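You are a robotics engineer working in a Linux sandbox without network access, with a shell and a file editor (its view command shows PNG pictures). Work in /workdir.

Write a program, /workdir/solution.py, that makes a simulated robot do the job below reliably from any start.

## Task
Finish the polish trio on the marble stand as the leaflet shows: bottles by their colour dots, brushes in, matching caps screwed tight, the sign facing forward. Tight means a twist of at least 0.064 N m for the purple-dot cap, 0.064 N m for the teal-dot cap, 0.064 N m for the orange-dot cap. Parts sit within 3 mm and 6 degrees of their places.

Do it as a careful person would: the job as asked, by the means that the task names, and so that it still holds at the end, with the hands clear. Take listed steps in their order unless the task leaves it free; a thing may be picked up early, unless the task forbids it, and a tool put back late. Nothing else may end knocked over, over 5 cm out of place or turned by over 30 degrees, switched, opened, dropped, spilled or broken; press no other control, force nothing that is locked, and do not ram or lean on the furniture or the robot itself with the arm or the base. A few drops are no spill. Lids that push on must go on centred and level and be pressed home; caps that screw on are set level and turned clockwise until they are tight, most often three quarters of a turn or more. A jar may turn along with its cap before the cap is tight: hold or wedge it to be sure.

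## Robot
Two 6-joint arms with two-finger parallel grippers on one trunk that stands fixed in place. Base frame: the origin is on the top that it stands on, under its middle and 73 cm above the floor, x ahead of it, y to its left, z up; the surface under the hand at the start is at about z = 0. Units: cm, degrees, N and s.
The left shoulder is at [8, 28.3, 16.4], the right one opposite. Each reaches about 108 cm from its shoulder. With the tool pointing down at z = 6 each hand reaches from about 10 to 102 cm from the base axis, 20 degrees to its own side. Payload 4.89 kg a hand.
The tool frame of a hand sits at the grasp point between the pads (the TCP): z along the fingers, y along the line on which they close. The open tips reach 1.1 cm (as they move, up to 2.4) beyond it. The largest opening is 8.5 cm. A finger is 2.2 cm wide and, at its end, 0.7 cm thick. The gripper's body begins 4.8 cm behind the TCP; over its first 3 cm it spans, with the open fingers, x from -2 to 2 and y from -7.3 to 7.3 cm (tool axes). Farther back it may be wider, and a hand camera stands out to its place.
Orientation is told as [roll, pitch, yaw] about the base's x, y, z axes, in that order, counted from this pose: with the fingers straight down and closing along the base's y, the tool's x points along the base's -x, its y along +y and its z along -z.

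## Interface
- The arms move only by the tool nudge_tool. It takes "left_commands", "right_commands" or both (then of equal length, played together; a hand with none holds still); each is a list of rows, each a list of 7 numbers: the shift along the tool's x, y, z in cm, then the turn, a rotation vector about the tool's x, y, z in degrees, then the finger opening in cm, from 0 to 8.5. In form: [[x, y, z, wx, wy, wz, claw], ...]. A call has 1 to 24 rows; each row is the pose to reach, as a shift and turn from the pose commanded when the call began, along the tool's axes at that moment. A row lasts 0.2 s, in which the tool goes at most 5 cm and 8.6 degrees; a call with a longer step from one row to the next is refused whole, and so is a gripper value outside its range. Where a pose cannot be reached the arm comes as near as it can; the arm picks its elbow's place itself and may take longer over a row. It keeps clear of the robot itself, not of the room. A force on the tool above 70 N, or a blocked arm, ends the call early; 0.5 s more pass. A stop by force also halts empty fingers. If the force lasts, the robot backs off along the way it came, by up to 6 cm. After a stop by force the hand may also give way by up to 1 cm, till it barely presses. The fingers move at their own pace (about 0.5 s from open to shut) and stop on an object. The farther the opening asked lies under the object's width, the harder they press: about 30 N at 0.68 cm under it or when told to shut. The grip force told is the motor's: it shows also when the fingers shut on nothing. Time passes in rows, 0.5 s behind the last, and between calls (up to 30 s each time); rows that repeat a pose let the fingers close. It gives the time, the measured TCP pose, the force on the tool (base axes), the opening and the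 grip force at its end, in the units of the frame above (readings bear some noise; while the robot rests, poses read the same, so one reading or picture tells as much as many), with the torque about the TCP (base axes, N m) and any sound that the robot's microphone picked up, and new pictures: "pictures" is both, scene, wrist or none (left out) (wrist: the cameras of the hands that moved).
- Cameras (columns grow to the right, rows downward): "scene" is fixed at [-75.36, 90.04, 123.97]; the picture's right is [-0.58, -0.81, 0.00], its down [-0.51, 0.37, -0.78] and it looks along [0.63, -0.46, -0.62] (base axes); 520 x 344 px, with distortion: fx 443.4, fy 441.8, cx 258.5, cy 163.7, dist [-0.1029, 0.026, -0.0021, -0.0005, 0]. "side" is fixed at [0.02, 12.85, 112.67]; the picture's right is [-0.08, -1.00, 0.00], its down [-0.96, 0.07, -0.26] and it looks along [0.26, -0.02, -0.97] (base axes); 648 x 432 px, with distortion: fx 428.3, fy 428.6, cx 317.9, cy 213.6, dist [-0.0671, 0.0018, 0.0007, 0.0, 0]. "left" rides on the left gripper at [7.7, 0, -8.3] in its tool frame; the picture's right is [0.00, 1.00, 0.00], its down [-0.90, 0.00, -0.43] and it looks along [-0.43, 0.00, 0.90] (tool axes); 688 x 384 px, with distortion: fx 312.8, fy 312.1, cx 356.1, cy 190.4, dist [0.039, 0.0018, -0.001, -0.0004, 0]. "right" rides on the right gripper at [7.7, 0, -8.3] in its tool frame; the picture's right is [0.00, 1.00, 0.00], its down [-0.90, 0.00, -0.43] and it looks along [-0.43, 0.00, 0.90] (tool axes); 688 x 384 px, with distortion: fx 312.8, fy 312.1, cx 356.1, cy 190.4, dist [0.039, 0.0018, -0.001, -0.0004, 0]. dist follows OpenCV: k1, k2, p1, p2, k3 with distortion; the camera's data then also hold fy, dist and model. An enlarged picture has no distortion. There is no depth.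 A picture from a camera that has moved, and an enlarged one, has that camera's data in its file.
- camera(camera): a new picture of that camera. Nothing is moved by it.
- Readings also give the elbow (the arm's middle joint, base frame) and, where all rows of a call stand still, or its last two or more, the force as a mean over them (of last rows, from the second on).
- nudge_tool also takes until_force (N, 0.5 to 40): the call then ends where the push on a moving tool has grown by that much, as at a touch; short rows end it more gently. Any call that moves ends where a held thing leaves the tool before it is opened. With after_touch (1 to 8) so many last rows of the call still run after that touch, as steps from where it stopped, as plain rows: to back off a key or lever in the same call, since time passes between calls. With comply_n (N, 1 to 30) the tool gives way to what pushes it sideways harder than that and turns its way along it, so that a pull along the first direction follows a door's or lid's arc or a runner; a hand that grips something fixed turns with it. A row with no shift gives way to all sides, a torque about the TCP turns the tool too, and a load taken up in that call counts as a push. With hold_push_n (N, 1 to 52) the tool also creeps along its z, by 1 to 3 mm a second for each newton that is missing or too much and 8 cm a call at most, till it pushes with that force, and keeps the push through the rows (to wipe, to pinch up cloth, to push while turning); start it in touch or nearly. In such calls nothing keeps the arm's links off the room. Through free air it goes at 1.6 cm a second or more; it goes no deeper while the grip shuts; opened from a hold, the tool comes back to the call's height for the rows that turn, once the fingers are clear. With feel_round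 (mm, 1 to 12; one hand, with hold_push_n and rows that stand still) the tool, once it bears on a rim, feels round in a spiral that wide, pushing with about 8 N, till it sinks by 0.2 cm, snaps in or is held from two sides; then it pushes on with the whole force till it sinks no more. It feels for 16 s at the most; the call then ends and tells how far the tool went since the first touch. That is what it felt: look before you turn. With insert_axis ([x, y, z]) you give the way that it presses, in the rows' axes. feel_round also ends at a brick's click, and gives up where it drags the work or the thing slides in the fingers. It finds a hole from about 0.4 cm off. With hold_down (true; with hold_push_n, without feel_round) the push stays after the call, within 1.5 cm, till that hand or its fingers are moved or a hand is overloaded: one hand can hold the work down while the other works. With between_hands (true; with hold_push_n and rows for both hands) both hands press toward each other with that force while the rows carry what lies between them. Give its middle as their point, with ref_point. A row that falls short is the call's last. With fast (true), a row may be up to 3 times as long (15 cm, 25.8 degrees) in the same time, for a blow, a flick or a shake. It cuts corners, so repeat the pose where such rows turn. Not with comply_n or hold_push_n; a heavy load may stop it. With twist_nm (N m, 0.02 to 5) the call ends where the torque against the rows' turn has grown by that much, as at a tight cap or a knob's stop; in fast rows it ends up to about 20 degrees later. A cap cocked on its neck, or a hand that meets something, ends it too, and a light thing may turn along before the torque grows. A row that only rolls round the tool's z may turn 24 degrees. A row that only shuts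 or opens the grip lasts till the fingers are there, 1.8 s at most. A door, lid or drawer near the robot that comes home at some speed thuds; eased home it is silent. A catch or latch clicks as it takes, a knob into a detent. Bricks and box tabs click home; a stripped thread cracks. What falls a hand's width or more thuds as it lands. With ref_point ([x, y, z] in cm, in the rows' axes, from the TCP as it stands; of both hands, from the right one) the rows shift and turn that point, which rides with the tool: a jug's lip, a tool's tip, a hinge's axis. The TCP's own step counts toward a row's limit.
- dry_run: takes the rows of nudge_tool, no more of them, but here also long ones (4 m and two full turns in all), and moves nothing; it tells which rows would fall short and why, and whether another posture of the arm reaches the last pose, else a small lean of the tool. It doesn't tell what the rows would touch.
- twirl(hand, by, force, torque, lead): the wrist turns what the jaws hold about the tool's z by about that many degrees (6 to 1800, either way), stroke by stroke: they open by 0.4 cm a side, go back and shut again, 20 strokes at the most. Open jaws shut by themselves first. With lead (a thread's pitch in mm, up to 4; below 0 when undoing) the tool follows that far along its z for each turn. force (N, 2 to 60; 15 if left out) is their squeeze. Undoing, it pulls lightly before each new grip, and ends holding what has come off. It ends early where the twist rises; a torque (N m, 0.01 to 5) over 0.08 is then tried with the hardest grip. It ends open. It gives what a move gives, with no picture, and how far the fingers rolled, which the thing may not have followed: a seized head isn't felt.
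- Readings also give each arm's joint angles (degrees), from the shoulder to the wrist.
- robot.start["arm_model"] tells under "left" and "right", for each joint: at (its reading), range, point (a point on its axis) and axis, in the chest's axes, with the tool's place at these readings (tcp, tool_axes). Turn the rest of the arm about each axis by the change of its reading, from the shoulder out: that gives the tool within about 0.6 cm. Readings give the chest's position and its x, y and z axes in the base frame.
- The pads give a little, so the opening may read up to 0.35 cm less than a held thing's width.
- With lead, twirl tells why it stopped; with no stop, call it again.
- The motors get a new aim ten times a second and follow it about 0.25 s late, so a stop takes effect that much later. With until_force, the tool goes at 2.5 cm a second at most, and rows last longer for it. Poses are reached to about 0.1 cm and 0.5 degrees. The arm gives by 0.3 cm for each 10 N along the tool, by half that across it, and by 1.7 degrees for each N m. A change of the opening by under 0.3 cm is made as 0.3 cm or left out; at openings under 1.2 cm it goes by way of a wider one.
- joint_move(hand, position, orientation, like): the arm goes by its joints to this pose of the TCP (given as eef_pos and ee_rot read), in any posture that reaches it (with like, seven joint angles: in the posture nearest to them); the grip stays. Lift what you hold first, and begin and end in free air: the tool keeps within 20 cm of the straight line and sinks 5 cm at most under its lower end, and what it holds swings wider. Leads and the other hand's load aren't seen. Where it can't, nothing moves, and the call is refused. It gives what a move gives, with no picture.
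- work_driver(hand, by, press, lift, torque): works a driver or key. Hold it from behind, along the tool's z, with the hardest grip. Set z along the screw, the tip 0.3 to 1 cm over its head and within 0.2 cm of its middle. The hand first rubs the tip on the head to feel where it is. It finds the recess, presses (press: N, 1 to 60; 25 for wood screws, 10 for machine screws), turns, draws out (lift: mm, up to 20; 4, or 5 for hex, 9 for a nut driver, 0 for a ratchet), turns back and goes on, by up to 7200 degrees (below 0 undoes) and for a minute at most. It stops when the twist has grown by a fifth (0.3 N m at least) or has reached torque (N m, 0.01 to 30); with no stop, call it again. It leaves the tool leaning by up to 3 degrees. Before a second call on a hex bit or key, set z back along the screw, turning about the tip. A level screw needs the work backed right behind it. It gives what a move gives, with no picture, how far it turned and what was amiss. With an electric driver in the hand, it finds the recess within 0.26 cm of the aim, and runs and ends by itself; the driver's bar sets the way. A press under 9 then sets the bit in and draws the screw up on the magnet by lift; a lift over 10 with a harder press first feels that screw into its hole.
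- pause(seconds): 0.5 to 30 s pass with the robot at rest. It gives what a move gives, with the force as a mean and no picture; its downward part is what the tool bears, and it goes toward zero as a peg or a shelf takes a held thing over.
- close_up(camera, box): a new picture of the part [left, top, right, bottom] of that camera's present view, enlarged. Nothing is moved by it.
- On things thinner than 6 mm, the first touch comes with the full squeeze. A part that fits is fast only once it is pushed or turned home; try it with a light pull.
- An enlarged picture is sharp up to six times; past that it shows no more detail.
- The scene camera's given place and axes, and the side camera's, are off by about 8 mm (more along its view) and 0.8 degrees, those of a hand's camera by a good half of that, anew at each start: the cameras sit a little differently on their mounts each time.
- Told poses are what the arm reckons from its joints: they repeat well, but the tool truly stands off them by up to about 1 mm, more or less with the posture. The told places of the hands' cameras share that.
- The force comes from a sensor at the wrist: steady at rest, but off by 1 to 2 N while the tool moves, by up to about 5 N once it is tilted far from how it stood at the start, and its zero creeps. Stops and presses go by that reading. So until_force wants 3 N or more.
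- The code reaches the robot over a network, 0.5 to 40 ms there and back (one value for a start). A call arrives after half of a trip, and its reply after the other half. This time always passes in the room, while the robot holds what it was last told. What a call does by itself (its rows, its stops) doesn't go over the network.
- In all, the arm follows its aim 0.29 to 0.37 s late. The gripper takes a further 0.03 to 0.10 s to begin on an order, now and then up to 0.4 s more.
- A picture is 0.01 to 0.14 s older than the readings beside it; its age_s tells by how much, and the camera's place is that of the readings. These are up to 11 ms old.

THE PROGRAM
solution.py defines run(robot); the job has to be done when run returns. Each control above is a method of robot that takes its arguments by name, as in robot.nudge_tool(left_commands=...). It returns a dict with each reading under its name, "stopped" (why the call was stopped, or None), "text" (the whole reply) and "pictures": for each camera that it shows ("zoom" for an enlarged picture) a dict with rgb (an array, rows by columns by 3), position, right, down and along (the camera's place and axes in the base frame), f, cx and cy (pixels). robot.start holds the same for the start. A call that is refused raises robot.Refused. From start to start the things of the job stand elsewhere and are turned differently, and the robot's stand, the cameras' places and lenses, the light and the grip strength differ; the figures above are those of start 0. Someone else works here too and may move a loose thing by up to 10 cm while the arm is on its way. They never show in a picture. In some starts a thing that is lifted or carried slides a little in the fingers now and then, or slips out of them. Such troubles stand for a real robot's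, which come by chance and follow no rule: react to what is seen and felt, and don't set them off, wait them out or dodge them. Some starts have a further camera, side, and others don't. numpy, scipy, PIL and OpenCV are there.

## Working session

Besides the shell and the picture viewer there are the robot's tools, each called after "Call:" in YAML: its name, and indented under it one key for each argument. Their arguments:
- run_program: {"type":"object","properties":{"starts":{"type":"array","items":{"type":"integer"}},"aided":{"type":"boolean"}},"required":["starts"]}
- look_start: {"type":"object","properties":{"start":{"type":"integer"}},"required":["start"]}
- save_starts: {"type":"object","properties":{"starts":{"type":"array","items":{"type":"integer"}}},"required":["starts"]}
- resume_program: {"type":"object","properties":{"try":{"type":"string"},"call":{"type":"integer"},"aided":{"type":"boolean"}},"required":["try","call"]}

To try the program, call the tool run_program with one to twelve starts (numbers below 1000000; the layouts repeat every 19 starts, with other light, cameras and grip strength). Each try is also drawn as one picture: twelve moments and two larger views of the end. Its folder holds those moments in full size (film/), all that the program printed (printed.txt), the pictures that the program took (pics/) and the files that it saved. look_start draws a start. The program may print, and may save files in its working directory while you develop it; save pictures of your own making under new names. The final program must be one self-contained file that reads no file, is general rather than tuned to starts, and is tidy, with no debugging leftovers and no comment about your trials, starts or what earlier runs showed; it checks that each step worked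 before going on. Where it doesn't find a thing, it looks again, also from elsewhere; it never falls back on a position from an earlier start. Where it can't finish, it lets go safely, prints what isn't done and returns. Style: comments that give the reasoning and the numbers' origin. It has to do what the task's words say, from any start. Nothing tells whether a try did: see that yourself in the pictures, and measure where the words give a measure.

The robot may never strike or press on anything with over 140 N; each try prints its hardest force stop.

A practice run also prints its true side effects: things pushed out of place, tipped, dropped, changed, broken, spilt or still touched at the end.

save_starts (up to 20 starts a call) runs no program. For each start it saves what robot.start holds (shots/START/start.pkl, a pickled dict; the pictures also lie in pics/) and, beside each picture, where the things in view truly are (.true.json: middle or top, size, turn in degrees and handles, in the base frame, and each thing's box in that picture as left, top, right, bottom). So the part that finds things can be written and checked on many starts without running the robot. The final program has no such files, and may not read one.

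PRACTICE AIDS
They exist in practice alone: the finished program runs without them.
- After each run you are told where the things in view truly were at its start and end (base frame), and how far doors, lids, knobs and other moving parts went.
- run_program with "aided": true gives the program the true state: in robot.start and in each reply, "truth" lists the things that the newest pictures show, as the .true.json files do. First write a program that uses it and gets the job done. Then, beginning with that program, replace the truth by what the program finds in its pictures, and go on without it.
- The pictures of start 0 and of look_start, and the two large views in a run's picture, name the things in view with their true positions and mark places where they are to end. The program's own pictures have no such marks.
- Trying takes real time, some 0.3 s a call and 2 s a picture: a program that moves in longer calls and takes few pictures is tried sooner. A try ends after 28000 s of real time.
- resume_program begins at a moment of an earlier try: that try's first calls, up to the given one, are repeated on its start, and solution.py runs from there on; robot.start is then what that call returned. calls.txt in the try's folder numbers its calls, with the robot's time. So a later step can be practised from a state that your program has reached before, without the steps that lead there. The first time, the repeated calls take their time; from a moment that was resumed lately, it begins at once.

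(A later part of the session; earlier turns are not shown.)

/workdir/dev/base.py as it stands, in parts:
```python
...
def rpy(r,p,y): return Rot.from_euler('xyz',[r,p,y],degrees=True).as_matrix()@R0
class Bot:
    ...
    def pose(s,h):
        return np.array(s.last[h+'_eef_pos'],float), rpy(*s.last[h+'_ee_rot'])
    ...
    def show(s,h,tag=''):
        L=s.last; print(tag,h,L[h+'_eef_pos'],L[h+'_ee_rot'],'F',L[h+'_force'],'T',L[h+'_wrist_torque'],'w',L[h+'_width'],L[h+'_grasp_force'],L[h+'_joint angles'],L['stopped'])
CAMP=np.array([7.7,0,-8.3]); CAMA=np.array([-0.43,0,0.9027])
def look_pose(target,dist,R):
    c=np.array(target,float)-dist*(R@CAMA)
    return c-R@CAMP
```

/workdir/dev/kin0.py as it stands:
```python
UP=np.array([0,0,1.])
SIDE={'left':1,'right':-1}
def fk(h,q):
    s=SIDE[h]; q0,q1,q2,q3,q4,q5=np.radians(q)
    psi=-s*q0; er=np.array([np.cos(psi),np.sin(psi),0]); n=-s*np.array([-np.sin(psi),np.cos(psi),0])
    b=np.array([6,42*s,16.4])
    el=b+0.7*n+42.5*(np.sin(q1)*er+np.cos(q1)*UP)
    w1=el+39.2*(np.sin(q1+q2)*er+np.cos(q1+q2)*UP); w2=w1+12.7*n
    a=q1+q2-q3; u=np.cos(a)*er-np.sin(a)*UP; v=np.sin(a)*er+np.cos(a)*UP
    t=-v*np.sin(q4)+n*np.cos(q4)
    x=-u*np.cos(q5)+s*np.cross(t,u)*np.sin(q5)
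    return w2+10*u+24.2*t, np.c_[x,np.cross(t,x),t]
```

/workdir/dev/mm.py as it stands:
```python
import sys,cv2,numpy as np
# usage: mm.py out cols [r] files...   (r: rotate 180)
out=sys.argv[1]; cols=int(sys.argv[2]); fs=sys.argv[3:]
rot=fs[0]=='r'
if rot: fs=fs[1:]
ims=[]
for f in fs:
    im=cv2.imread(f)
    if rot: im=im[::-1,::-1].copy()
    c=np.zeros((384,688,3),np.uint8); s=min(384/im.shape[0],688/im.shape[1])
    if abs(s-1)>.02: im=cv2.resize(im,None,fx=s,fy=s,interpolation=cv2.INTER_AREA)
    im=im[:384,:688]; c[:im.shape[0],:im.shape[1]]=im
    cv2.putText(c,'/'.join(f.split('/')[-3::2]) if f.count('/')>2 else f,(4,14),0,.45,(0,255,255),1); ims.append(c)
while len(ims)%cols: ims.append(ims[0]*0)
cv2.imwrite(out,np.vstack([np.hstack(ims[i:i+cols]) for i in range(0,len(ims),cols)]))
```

View /workdir/dev/a.png

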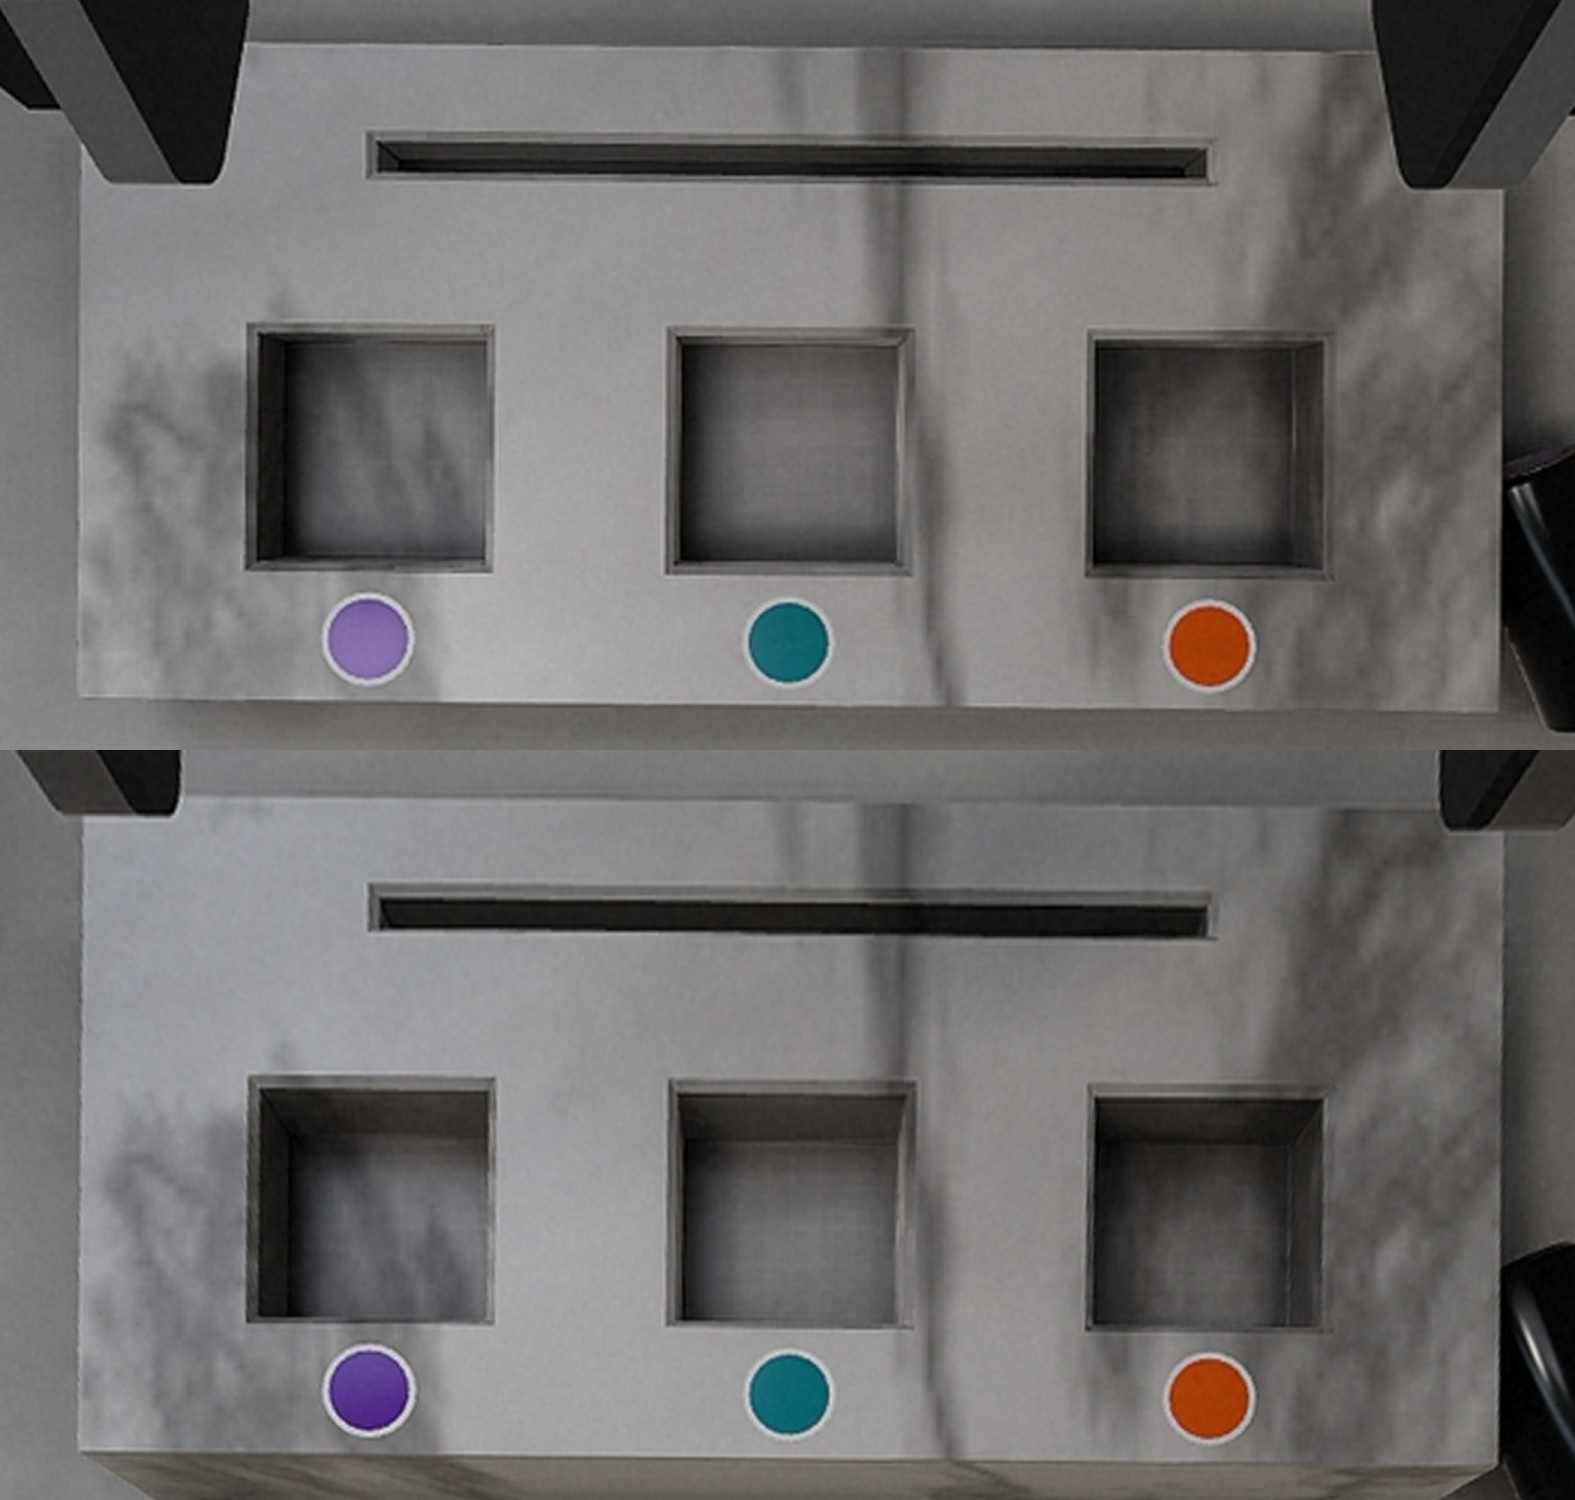

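```bash
cd /workdir; cat > dev/exp_head.py <<'E'
LOG=[]
def mk(robot):
    b=Bot(robot)
    def snap(h,tag,pt,size):
        p,R=b.pose(h); c=p+R@CAMP; al=R@CAMA; ri=R[:,1]; dn=np.cross(al,ri)
        d=np.array(pt)-c; z=d@al; u=356+313*(d@ri)/z; v=190+313*(d@dn)/z
        hw=max(58,size/2*313/z); hh=hw*384/688
        u=np.clip(u,hw,688-hw); v=np.clip(v,hh,384-hh)
        r=robot.close_up(camera=h,box=[int(u-hw),int(v-hh),int(u+hw),int(v+hh)])
        LOG.append(dict(tag=tag,h=h,zoom=r['pictures']['zoom'],last={k:v for k,v in b.last.items() if k not in('pictures',)},truth=r.get('truth')))
        pickle.dump(LOG,open('log.pkl','wb'))
        return r
    return b,snap
def tr(r,name):
    for t in r.get('truth') or []:
        if name in t['name']: print('   truth',t['name'],t['centre'],t['yaw'],t['tilt'],t['foot_top_z'],{a:b for a,b in t.items() if a not in('name','centre','size','yaw','tilt','foot_top_z','box')})
E
cat dev/base.py dev/exp_head.py > solution.py; cat >> solution.py <<'E'
def run(robot):
    b,snap=mk(robot); h='right'
    def go(p,o=(0,0,0),w=None,tag='',**k):
        b.go(h,p,rpy(*o),w,**k)
        if tag: b.show(h,tag)
    def grip(w):
        b.w[h]=w; b.last=robot.nudge_tool(right_commands=[[0,0,0,0,0,0,w]]*2); b.show(h,'grip')
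    b.go('left',[50,55,38],rpy(0,0,0))
    go([45,-7,34]); go([30,15,22])
    B=np.array([31.5,22.3,3.3])
    for o in [(0,0,20),(0,0,-25),(0,0,-70),(0,0,65),(0,0,110),(0,25,20),(0,-25,65),(0,-45,110),(0,-45,65),(0,-55,110)]:
        R=rpy(*o); go([31.5,15,22],o); go(look_pose(B,21,R)+[0,0,0],o,tag='view'); snap(h,'bottle',B,12)
    go([31.5,15,22],(0,0,20))
    go([31.5,22.3,12],(0,0,20),5); go([31.5,22.3,5.2],(0,0,20),step=2,tag='at'); tr(snap(h,'pre',B,12),'bottle')
    grip(2.4); tr(snap(h,'held',B,12),'bottle')
    go([31.5,22.3,12],(0,0,20)); go([30,-5,12],(0,0,0)); go([30,-5,8],(0,0,-0.5),tag='above'); tr(snap(h,'held',[30,-5,5],12),'bottle')
    go([30,-5,4.5],(0,0,-0.5),step=0.4,until_force=5,tag='down'); print(b.last['text']); tr(snap(h,'held',[30,-5,4],12),'bottle')
    grip(4.5); go([30,-5,14]); tr(snap(h,'seated',[30,-5,5],8),'bottle')
    go([30,-5,14],(0,0,70)); tr(snap(h,'seated',[30,-5,5],8),'bottle')
    # brush
    go([37.9,-25.6,16],(0,0,-87),3); snap(h,'brush',[37.9,-25.6,6.5],8)
    go([37.9,-25.6,8.6],(0,0,-87),step=2,tag='at'); grip(0.5); tr(snap(h,'heldbrush',[37.9,-25.6,6],8),'brush')
    go([37.9,-25.6,16],(0,0,-87),step=2,tag='up'); tr(snap(h,'heldbrush',[37.9,-25.6,11],14),'brush')
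    go([30,-5,16],(0,0,-87)); go([30,-5,14.3],(0,0,-87),tag='above'); tr(snap(h,'heldbrush',[30,-5,7],8),'brush')
    go([30,-5,8.4],(0,0,-87),step=0.4,until_force=4,tag='down'); tr(snap(h,'heldbrush',[30,-5,7],8),'brush')
    grip(3); go([30,-5,15],(0,0,-87)); tr(snap(h,'brushin',[30,-5,6.5],8),'polish')
    # cap
    go([26.1,-26.3,15],(0,0,0),4); snap(h,'cap',[26.1,-26.3,3],8)
    go([26.1,-26.3,4.6],(0,0,0),step=2,tag='at'); grip(1.5);  tr(snap(h,'heldcap',[26.1,-26.3,3],8),'teal')
    go([26.1,-26.3,14]); go([30,-5,14]); go([30,-5,12.5],tag='above');  tr(snap(h,'heldcap',[30,-5,8],8),'teal')
    go([30,-5,8],step=0.3,until_force=4,tag='down'); tr(snap(h,'heldcap',[30,-5,7],8),'teal')
    for k in range(4):
        b.last=robot.twirl(hand=h,by=180,force=20,torque=0.07,lead=2); b.show(h,'twirl'); print([l for l in b.last['text'].split('\n') if not l.startswith(('left','right_','chest','truth'))])
        tr(snap(h,'cap',[30,-5,7],8),'teal')
E
```

```text
(no output)
```

Call:
run_program:
  starts: [0]
  aided: true

```text
start 0: the program ran to its end; ended at 157 s after 84 calls; force stops 0; side effects: none; picture: runs/005_start0/film.png
truly, at the start (base frame, cm): open polish bottle middle [37.3, 9.6, 3.1], turned -32.0 degrees; open polish bottle middle [31.5, 22.3, 3.3], turned 110.0 degrees; open polish bottle middle [15.3, 12.0, 2.7], turned -84.0 degrees; header sign middle [41.1, 18.4, 6.4], turned -85.0 degrees; purple-dot cap middle [28.2, -16.2, 1.0], turned 113.0 degrees; teal-dot cap middle [26.1, -26.3, 2.5], turned -87.0 degrees; orange-dot cap middle [26.4, -39.9, 1.0], turned -130.0 degrees; leaflet middle [58.6, -7.1, 13.3], turned -88.0 degrees; leaflet middle [58.4, 56.5, 13.3], turned -90.0 degrees; marble bottle stand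 middle [31.0, -5.0, 1.4], turned -90.0 degrees; swatch stick middle [39.9, 34.8, 1.8], turned -89.0 degrees; brush rack middle [32.9, -25.9, 2.9], turned -87.0 degrees; swatch stick middle [36.3, 34.8, 1.8], turned -90.0 degrees; knurled knob middle [38.5, 47.5, 0.7], turned -90.0 degrees; spacer collar middle [41.0, 56.5, 0.5], turned -90.0 degrees; bottle board middle [34.1, 17.9, 1.3], turned -85.0 degrees
truly, at the end (base frame, cm): open polish bottle middle [37.3, 9.6, 3.1], turned -32.0 degrees; polish brush middle [37.6, -21.4, 4.4], turned -87.0 degrees; open polish bottle middle [30.0, -5.0, 4.1], turned 85.0 degrees; open polish bottle middle [15.3, 12.0, 2.7], turned -84.0 degrees; polish brush middle [38.1, -29.8, 4.4], turned -87.0 degrees; header sign middle [41.1, 17.6, 7.2], turned -86.0 degrees; purple-dot cap middle [28.2, -16.2, 1.0], turned 113.0 degrees; teal-dot cap middle [30.0, -5.0, 7.5], turned 89.0 degrees; orange-dot cap middle [26.4, -39.9, 1.0], turned -130.0 degrees; marble bottle stand middle [31.0, -5.0, 1.4], turned -90.0 degrees; brush rack middle [32.9, -25.9, 2.9], turned -87.0 degrees; bottle board middle [34.1, 17.8, 1.3], turned -85.0 degrees; leaflet middle [58.6, -7.1, 13.3], turned -88.0 degrees; leaflet middle [57.0, 57.2, 13.3], turned -90.0 degrees; spacer collar middle [41.0, 56.5, 0.5], turned -90.0 degrees; swatch stick middle [29.4, 34.8, 1.8], turned -89.0 degrees
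truly, parts that move: window handle turns from 0 (shut) to 90 (open) degrees: 0 at the start, 0 to 0 on the way, 0 at the end
] {}
   truth open polish bottle [15.3, 12.0, 2.7] -84.0 0 [0.0, 5.3] {}
at right [26.14, -26.43, 4.63] [0.0, -0.1, 0.0] F [-0.4, 0.7, -0.6] T [-0.11, -0.07, 0.01] w 3.96 0.0 [6.0, -24.1, 0.0, 156.4, 132.4, 90.0, 6.0] None
grip right [26.15, -26.43, 4.64] [0.0, -0.1, 0.0] F [-0.4, 0.8, -0.4] T [-0.13, -0.06, 0.01] w 1.96 17.6 [5.9, -24.2, 0.0, 156.4, 132.4, 90.0, 5.9] None
   truth teal-dot cap [26.1, -26.4, 2.5] -87.0 1 [0.6, 4.3] {}
above right [30.02, -5.09, 12.49] [-0.1, 0.2, 0.0] F [-0.3, 0.5, -0.1] T [-0.09, -0.04, -0.02] w 1.96 17.4 [39.2, -0.4, 0.0, 124.8, 124.2, 89.9, 39.2] None
   truth teal-dot cap [29.9, -5.1, 10.3] -87.0 1 [8.5, 12.2] {}
STOP stopped in row 11 (right hand): the force on the tool changed by as much as was asked; the commanded pose now lies on the row's line, as far along as the tool got
down right [30.05, -5.06, 10.06] [0.0, 0.2, 0.0] F [0.0, 1.1, 1.0] T [-0.14, 0.02, 0.0] w 1.96 17.6 [39.2, 2.1, 0.0, 126.8, 128.7, 89.9, 39.2] stopped in row 11 (right hand): the force on the tool changed by as much as was asked; the commanded pose now lies on the row's line, as far along as the tool got
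   truth teal-dot cap [30.0, -5.0, 7.9] -86.0 0 [6.0, 9.7] {}
twirl right [30.05, -4.98, 10.01] [-0.3, -0.3, 0.0] F [-0.3, 0.1, 0.2] T [-0.02, -0.05, -0.02] w 2.96 0.1 [39.6, 2.1, 0.0, 126.9, 129.1, 90.4, 39.6] None
['time_s: 105.3', 'fingers rolled: 180.0', 'strokes: 3']
   truth teal-dot cap [30.0, -5.0, 7.8] 94.0 0 [5.9, 9.6] {}
twirl right [30.02, -4.99, 9.9] [-0.4, -0.3, -0.5] F [0.1, 0.2, -0.4] T [-0.04, 0.01, -0.01] w 2.96 0.1 [39.6, 2.3, 0.0, 126.8, 129.1, 90.5, 40.1] None
['time_s: 122.1', 'fingers rolled: 180.0', 'strokes: 3']
   truth teal-dot cap [30.0, -5.0, 7.6] -87.0 0 [5.8, 9.5] {}
twirl right [30.06, -4.95, 9.8] [-0.7, -0.4, 0.4] F [-0.2, 0.4, -0.2] T [-0.07, -0.04, -0.03] w 2.96 0.0 [39.8, 2.6, 0.0, 126.7, 129.2, 90.8, 39.4] the twist at the wrist rose to the torque asked for
['time_s: 145.6', 'fingers rolled: 130.0', 'strokes: 4', 'stopped: the twist at the wrist rose to the torque asked for']
   truth teal-dot cap [30.0, -5.0, 7.5] 93.0 0 [5.7, 9.4] {}
twirl right [30.08, -4.95, 9.81] [-0.5, -0.5, -9.9] F [-0.1, 0.6, 0.0] T [-0.1, -0.01, -0.02] w 3.08 0.1 [39.7, 2.6, 0.0, 126.7, 129.2, 90.7, 49.7] the twist at the wrist rose to the torque asked for
['time_s: 156.9', 'fingers rolled: 1.0', 'strokes: 2', 'stopped: the twist at the wrist rose to the torque asked for']
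   truth teal-dot cap [30.0, -5.0, 7.5] 89.0 0 [5.7, 9.4] {}
```

```bash
cd /workdir; R=runs/005_start0; grep -v "^left_\|^right_\|^chest\|37.3, 9.6\|15.3, 12.0\|^truth" $R/printed.txt | cut -c1-170 | head -52;  F=($(ls $R/pics/*zoom.png)); python3 dev/mm.py dev/a.png 3 r ${F[@]:0:12}; python3 dev/mm.py dev/b.png 3 r ${F[@]:12:15}
```

```text
view right [30.24, 21.96, 13.91] [-0.1, 0.1, 19.8] F [-0.1, 0.3, -0.2] T [-0.05, -0.04, -0.02] w 8.53 0.0 [57.9, 29.6, 0.0, 83.3, 112.7, 90.0, 38.1] None
view right [30.27, 22.85, 13.85] [-0.2, -0.3, -24.8] F [-0.3, -0.2, -0.3] T [0.03, -0.04, -0.02] w 8.53 0.2 [58.4, 30.8, 0.0, 81.4, 112.0, 90.3, 83.2] None
view right [31.05, 23.61, 13.93] [-0.2, -0.5, -70.2] F [0.1, 1.1, 0.0] T [-0.18, 0.02, -0.03] w 8.53 0.0 [58.2, 32.1, 0.0, 79.1, 110.7, 90.3, 128.4] None
view right [30.94, 21.04, 13.87] [-0.3, 0.3, 64.8] F [-0.1, 0.2, 0.0] T [-0.01, -0.02, 0.0] w 8.53 0.0 [57.1, 29.0, 0.0, 84.3, 113.0, 90.4, -7.7] None
view right [31.94, 21.17, 14.0] [0.1, 0.0, 110.0] F [-0.2, 0.3, -0.1] T [-0.05, -0.04, -0.01] w 8.53 0.0 [56.3, 29.4, 0.0, 83.5, 112.7, 89.9, -53.7] None
view right [34.65, 23.41, 13.46] [0.1, 25.4, 19.9] F [-0.8, 1.3, -0.1] T [-0.16, -0.07, 0.04] w 8.53 0.0 [51.1, 44.9, 0.0, 56.1, 78.9, 77.1, 28.7] None
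view right [29.09, 17.08, 12.38] [0.1, -25.1, 65.0] F [-0.4, -0.7, 0.3] T [0.05, -0.08, 0.05] w 8.53 0.2 [54.7, 18.6, 0.0, 114.0, 157.4, 85.6, -9.3] None
view right [34.53, 14.36, 10.27] [-2.0, -44.7, 111.5] F [0.0, -1.8, 12.4] T [0.1, -0.9, -0.03] w 8.53 0.8 [35.0, 23.4, 0.0, 118.1, 157.1, 47.5, -69.5] None
view right [27.95, 14.56, 9.89] [0.0, -45.2, 65.0] F [0.3, -1.9, -0.5] T [0.21, -0.01, 0.14] w 8.53 0.1 [52.4, 23.9, 0.0, 130.3, 198.7, 81.1, -9.0] None
view right [35.05, 13.48, 10.01] [-9.4, -53.4, 118.0] F [-1.7, 3.7, 42.3] T [-0.31, -2.9, 0.22] w 8.56 0.5 [31.3, 26.4, 0.0, 122.4, 168.3, 38.6, -72.6] None
at right [31.51, 22.39, 5.18] [0.4, 0.0, 20.0] F [-0.3, 0.3, -0.2] T [-0.06, -0.04, -0.01] w 5.0 0.1 [57.1, 36.0, 0.0, 87.1, 123.4, 89.6, 37.1] None
   truth open polish bottle [31.5, 22.2, 3.3] 109.0 0 [0.6, 5.9] {}
   truth bottle board [34.1, 17.8, 1.3] -85.0 0 [0.0, 2.6] {}
grip right [31.51, 22.38, 5.2] [0.4, 0.0, 20.0] F [-0.2, 0.0, -0.4] T [-0.05, -0.03, -0.01] w 2.92 17.2 [57.1, 36.0, 0.0, 87.1, 123.4, 89.6, 37.1] None
   truth open polish bottle [31.4, 22.4, 3.3] 110.0 0 [0.6, 5.9] {}
   truth bottle board [34.1, 17.8, 1.3] -85.0 0 [0.0, 2.6] {}
above right [29.92, -4.97, 8.06] [-0.1, 0.0, -0.4] F [-1.0, 0.7, -1.1] T [-0.09, -0.14, -0.03] w 2.92 17.4 [39.5, 4.3, 0.0, 128.3, 132.5, 90.1, 39.8] None
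   truth open polish bottle [29.9, -5.0, 6.1] 90.0 1 [3.4, 8.8] {}
   truth marble bottle stand [31.0, -5.0, 1.4] -90.0 0 [0.0, 2.8] {}
   truth bottle board [34.1, 17.8, 1.3] -85.0 0 [0.0, 2.6] {}
STOP stopped in row 7 (right hand): the force on the tool changed by as much as was asked; the commanded pose now lies on the row's line, as far along as the tool got
down right [30.05, -5.06, 6.01] [0.0, 0.0, -0.4] F [-0.1, 0.2, 0.4] T [-0.09, 0.0, -0.03] w 2.92 17.2 [39.3, 6.7, 0.0, 129.7, 136.4, 90.0, 39.6] stopped in row 7 (right h
time_s: 54.3
right joints allow a turn about the tool's z of: [130.0, -210.0]
stopped in row 7 (right hand): the force on the tool changed by as much as was asked; the commanded pose now lies on the row's line, as far along as the tool got
   truth open polish bottle [30.0, -5.1, 4.1] 90.0 0 [1.4, 6.7] {}
   truth marble bottle stand [31.0, -5.0, 1.4] -90.0 0 [0.0, 2.8] {}
   truth bottle board [34.1, 17.8, 1.3] -85.0 0 [0.0, 2.6] {}
grip right [30.05, -5.06, 6.0] [0.0, 0.0, -0.4] F [-0.2, 0.4, -0.3] T [-0.07, -0.01, -0.02] w 4.48 0.1 [39.3, 6.7, 0.0, 129.7, 136.4, 90.0, 39.6] None
   truth open polish bottle [30.0, -5.1, 4.1] 90.0 0 [1.4, 6.7] {}
   truth marble bottle stand [31.0, -5.0, 1.4] -90.0 0 [0.0, 2.8] {}
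   truth bottle board [34.1, 17.8, 1.3] -85.0 0 [0.0, 2.6] {}
   truth open polish bottle [30.0, -5.1, 4.1] 90.0 0 [1.4, 6.7] {}
   truth marble bottle stand [31.0, -5.0, 1.4] -90.0 0 [0.0, 2.8] {}
   truth bottle board [34.1, 17.8, 1.3] -85.0 0 [0.0, 2.6] {}
at right [37.91, -25.64, 8.64] [-0.2, -0.3, -87.2] F [0.1, 0.4, 0.0] T [-0.07, 0.01, -0.01] w 3.0 0.0 [5.4, -8.6, 0.0, 139.3, 130.6, 90.3, 92.6] None
grip right [37.91, -25.64, 8.65] [-0.1, -0.3, -86.7] F [0.4, 0.7, 0.6] T [-0.11, 0.06, -0.02] w 0.88 22.3 [5.4, -8.6, 0.0, 139.3, 130.6, 90.3, 92.1] None
   truth polish brush [37.9, -25.6, 4.4] -87.0 0 [1.4, 7.3] {}
   truth polish brush [38.1, -29.8, 4.4] -87.0 0 [1.4, 7.3] {}
   truth brush rack [32.9, -25.9, 2.9] -87.0 0 [0.0, 5.8] {}
up right [37.8, -25.6, 16.03] [0.0, -0.3, -87.2] F [-0.3, 0.9, -0.4] T [-0.12, -0.03, -0.02] w 0.88 22.3 [5.5, -16.6, 0.0, 132.1, 115.5, 90.3, 92.7] None
   truth polish brush [37.8, -25.6, 11.8] -87.0 0 [8.8, 14.7] {}
   truth polish brush [38.1, -29.8, 4.4] -87.0 0 [1.4, 7.3] {}
   truth brush rack [32.9, -25.9, 2.9] -87.0 0 [0.0, 5.8] {}
above right [30.05, -5.05, 14.31] [0.2, 0.4, -86.7] F [-0.3, 0.7, 0.1] T [-0.09, -0.04, -0.01] w 0.88 22.3 [39.1, -2.3, 0.0, 123.6, 121.8, 89.8, 125.9] None
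   truth polish brush [30.0, -5.0, 10.1] -87.0 1 [7.1, 13.0] {}
   truth brush rack [32.9, -25.9, 2.9] -87.0 0 [0.0, 5.8] {}
STOP stopped in row 14 (right hand): the force on the tool changed by as much as was asked; the commanded pose now lies on the row's line, as far along as the tool got
down right [30.0, -4.98, 9.54] [-0.1, -0.1, -87.2] F [0.1, -0.2, 1.1] T [-0.03, -0.04, -0.01] w 0.88 22.2 [39.3, 2.6, 0.0, 127.2, 129.7, 90.0, 126.6] stopped in row 14 (r
   truth polish brush [30.0, -5.0, 5.3] -87.0 0 [2.4, 8.2] {}
   truth brush rack [32.9, -25.9, 2.9] -87.0 0 [0.0, 5.8] {}
grip right [30.0, -4.99, 9.53] [-0.1, 0.0, -87.2] F [-0.2, 0.2, 0.0] T [-0.06, -0.04, -0.01] w 2.96 0.1 [39.3, 2.6, 0.0, 127.2, 129.7, 90.0, 126.5] None
```

View /workdir/dev/a.png

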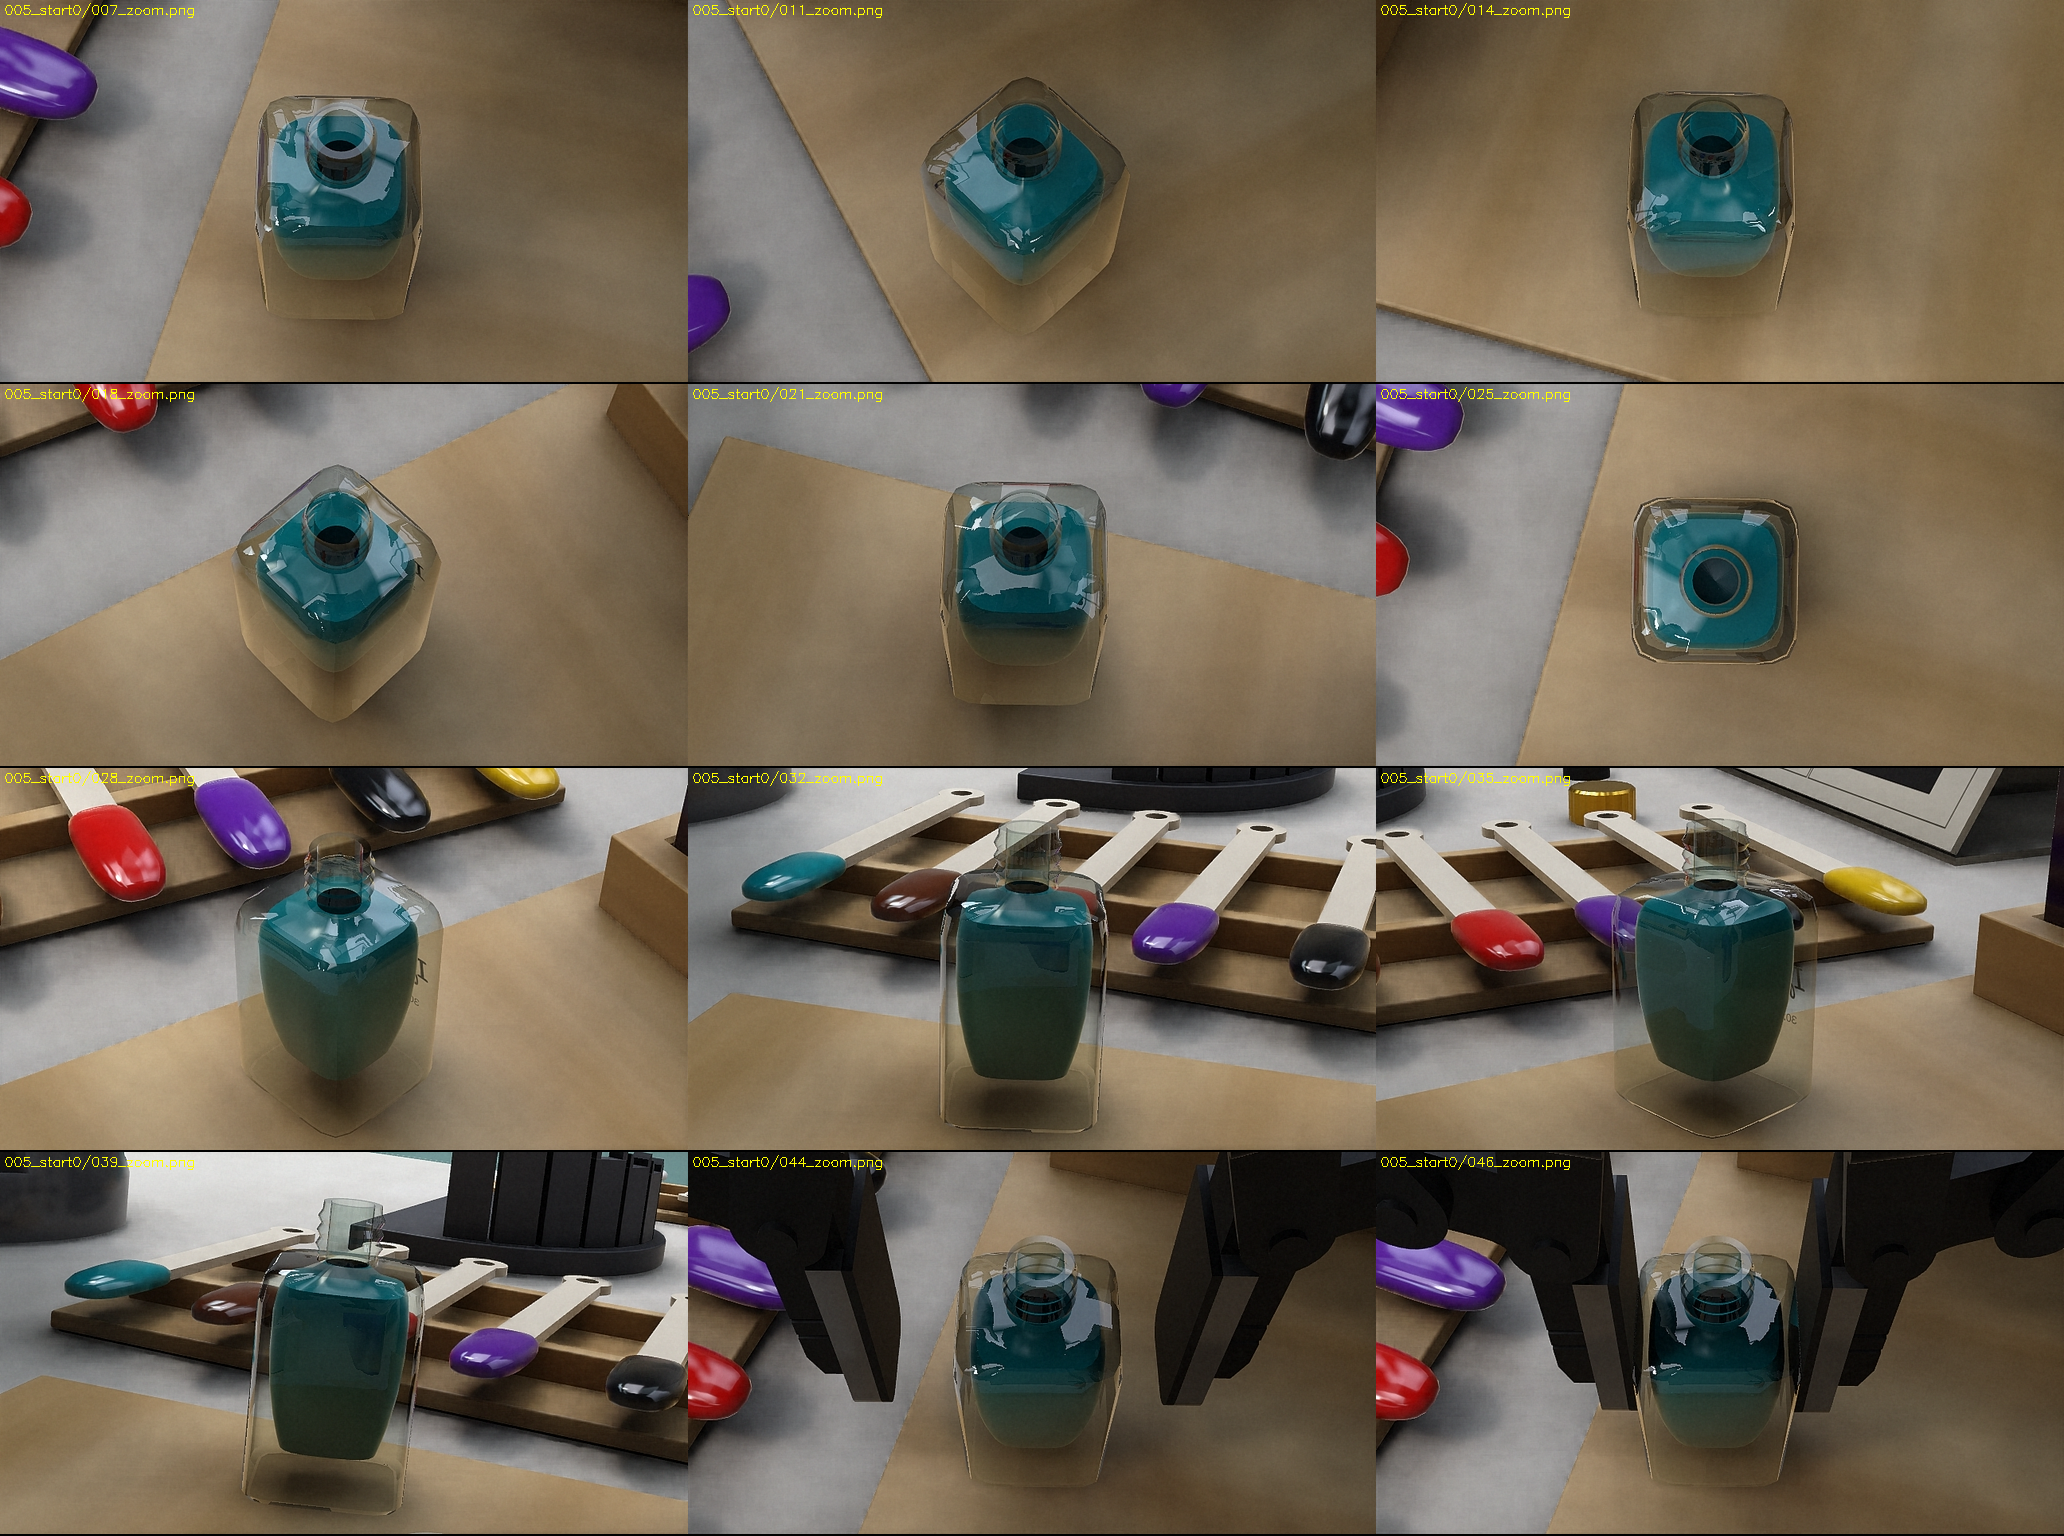

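View /workdir/dev/b.png

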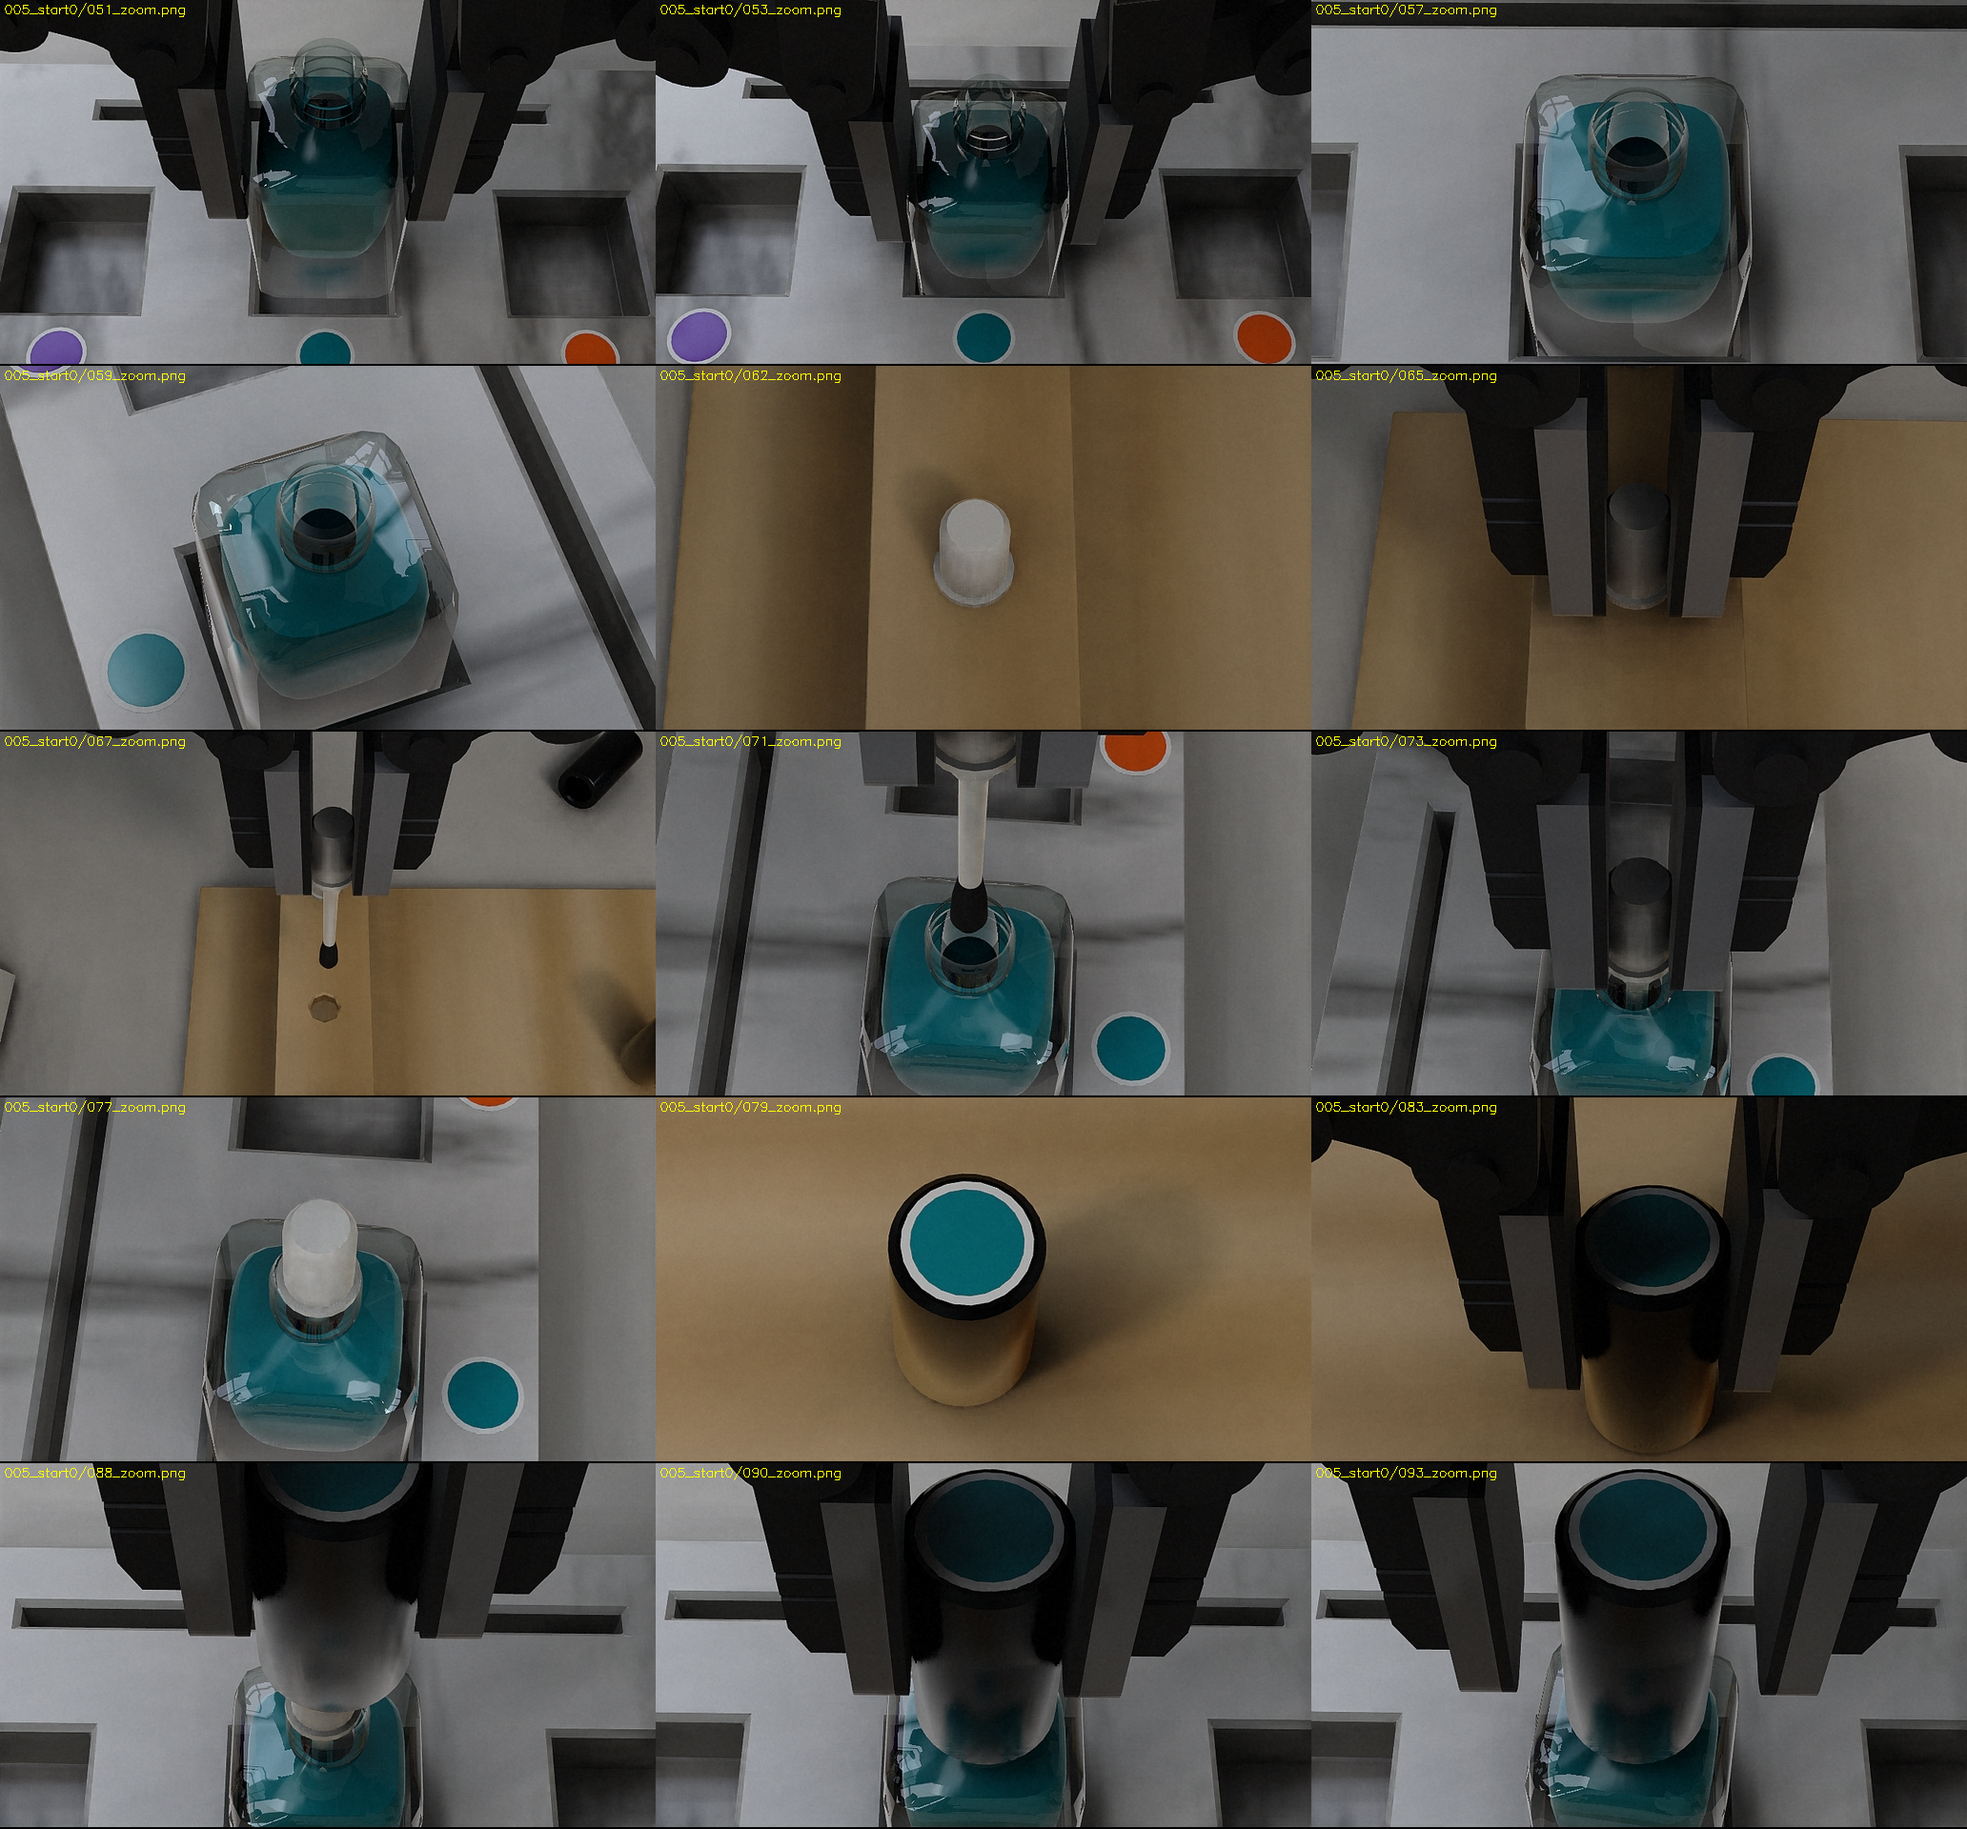

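```bash
cd /workdir
tail -12 runs/005_start0/calls.txt
cat dev/base.py dev/exp_head.py > solution.py; cat >> solution.py <<'E'
def run(robot):
    b,snap=mk(robot); h='right'
    def extra(): return [l for l in b.last['text'].split('\n') if not l.startswith(('left','right_','right j','chest','truth','time'))]
    def roll(d,w):
        b.last=robot.nudge_tool(right_commands=[[0,0,0,0,0,d,w]]*4); return b.last['right_ee_rot'][2],b.last['right_wrist_torque'][2]
    def undo():
        roll(0,1.0); print('grip',b.last['right_grasp_force'],b.last['right_width'])
        print('undo',[roll(-2,1.0) for k in range(14)]); 
        print('redo',[roll(2,1.0) for k in range(8)]); roll(0,3)
    undo()
    for tq in (0.1,0.15,0.25,0.4,0.7):
        b.last=robot.twirl(hand=h,by=180,force=20,torque=tq,lead=2); b.show(h,'twirl %s'%tq); print(extra())
        r=snap(h,'cap',[30,-5,7],8); tr(r,'teal'); tr(r,'open')
        undo()
E
```

```text
73 86.2 s nudge_tool
74 86.2 s close_up
75 88.8 s nudge_tool
76 88.8 s close_up
77 105.3 s twirl
78 105.3 s close_up
79 122.1 s twirl
80 122.1 s close_up
81 145.6 s twirl
82 145.6 s close_up
83 156.9 s twirl
84 156.9 s close_up
```

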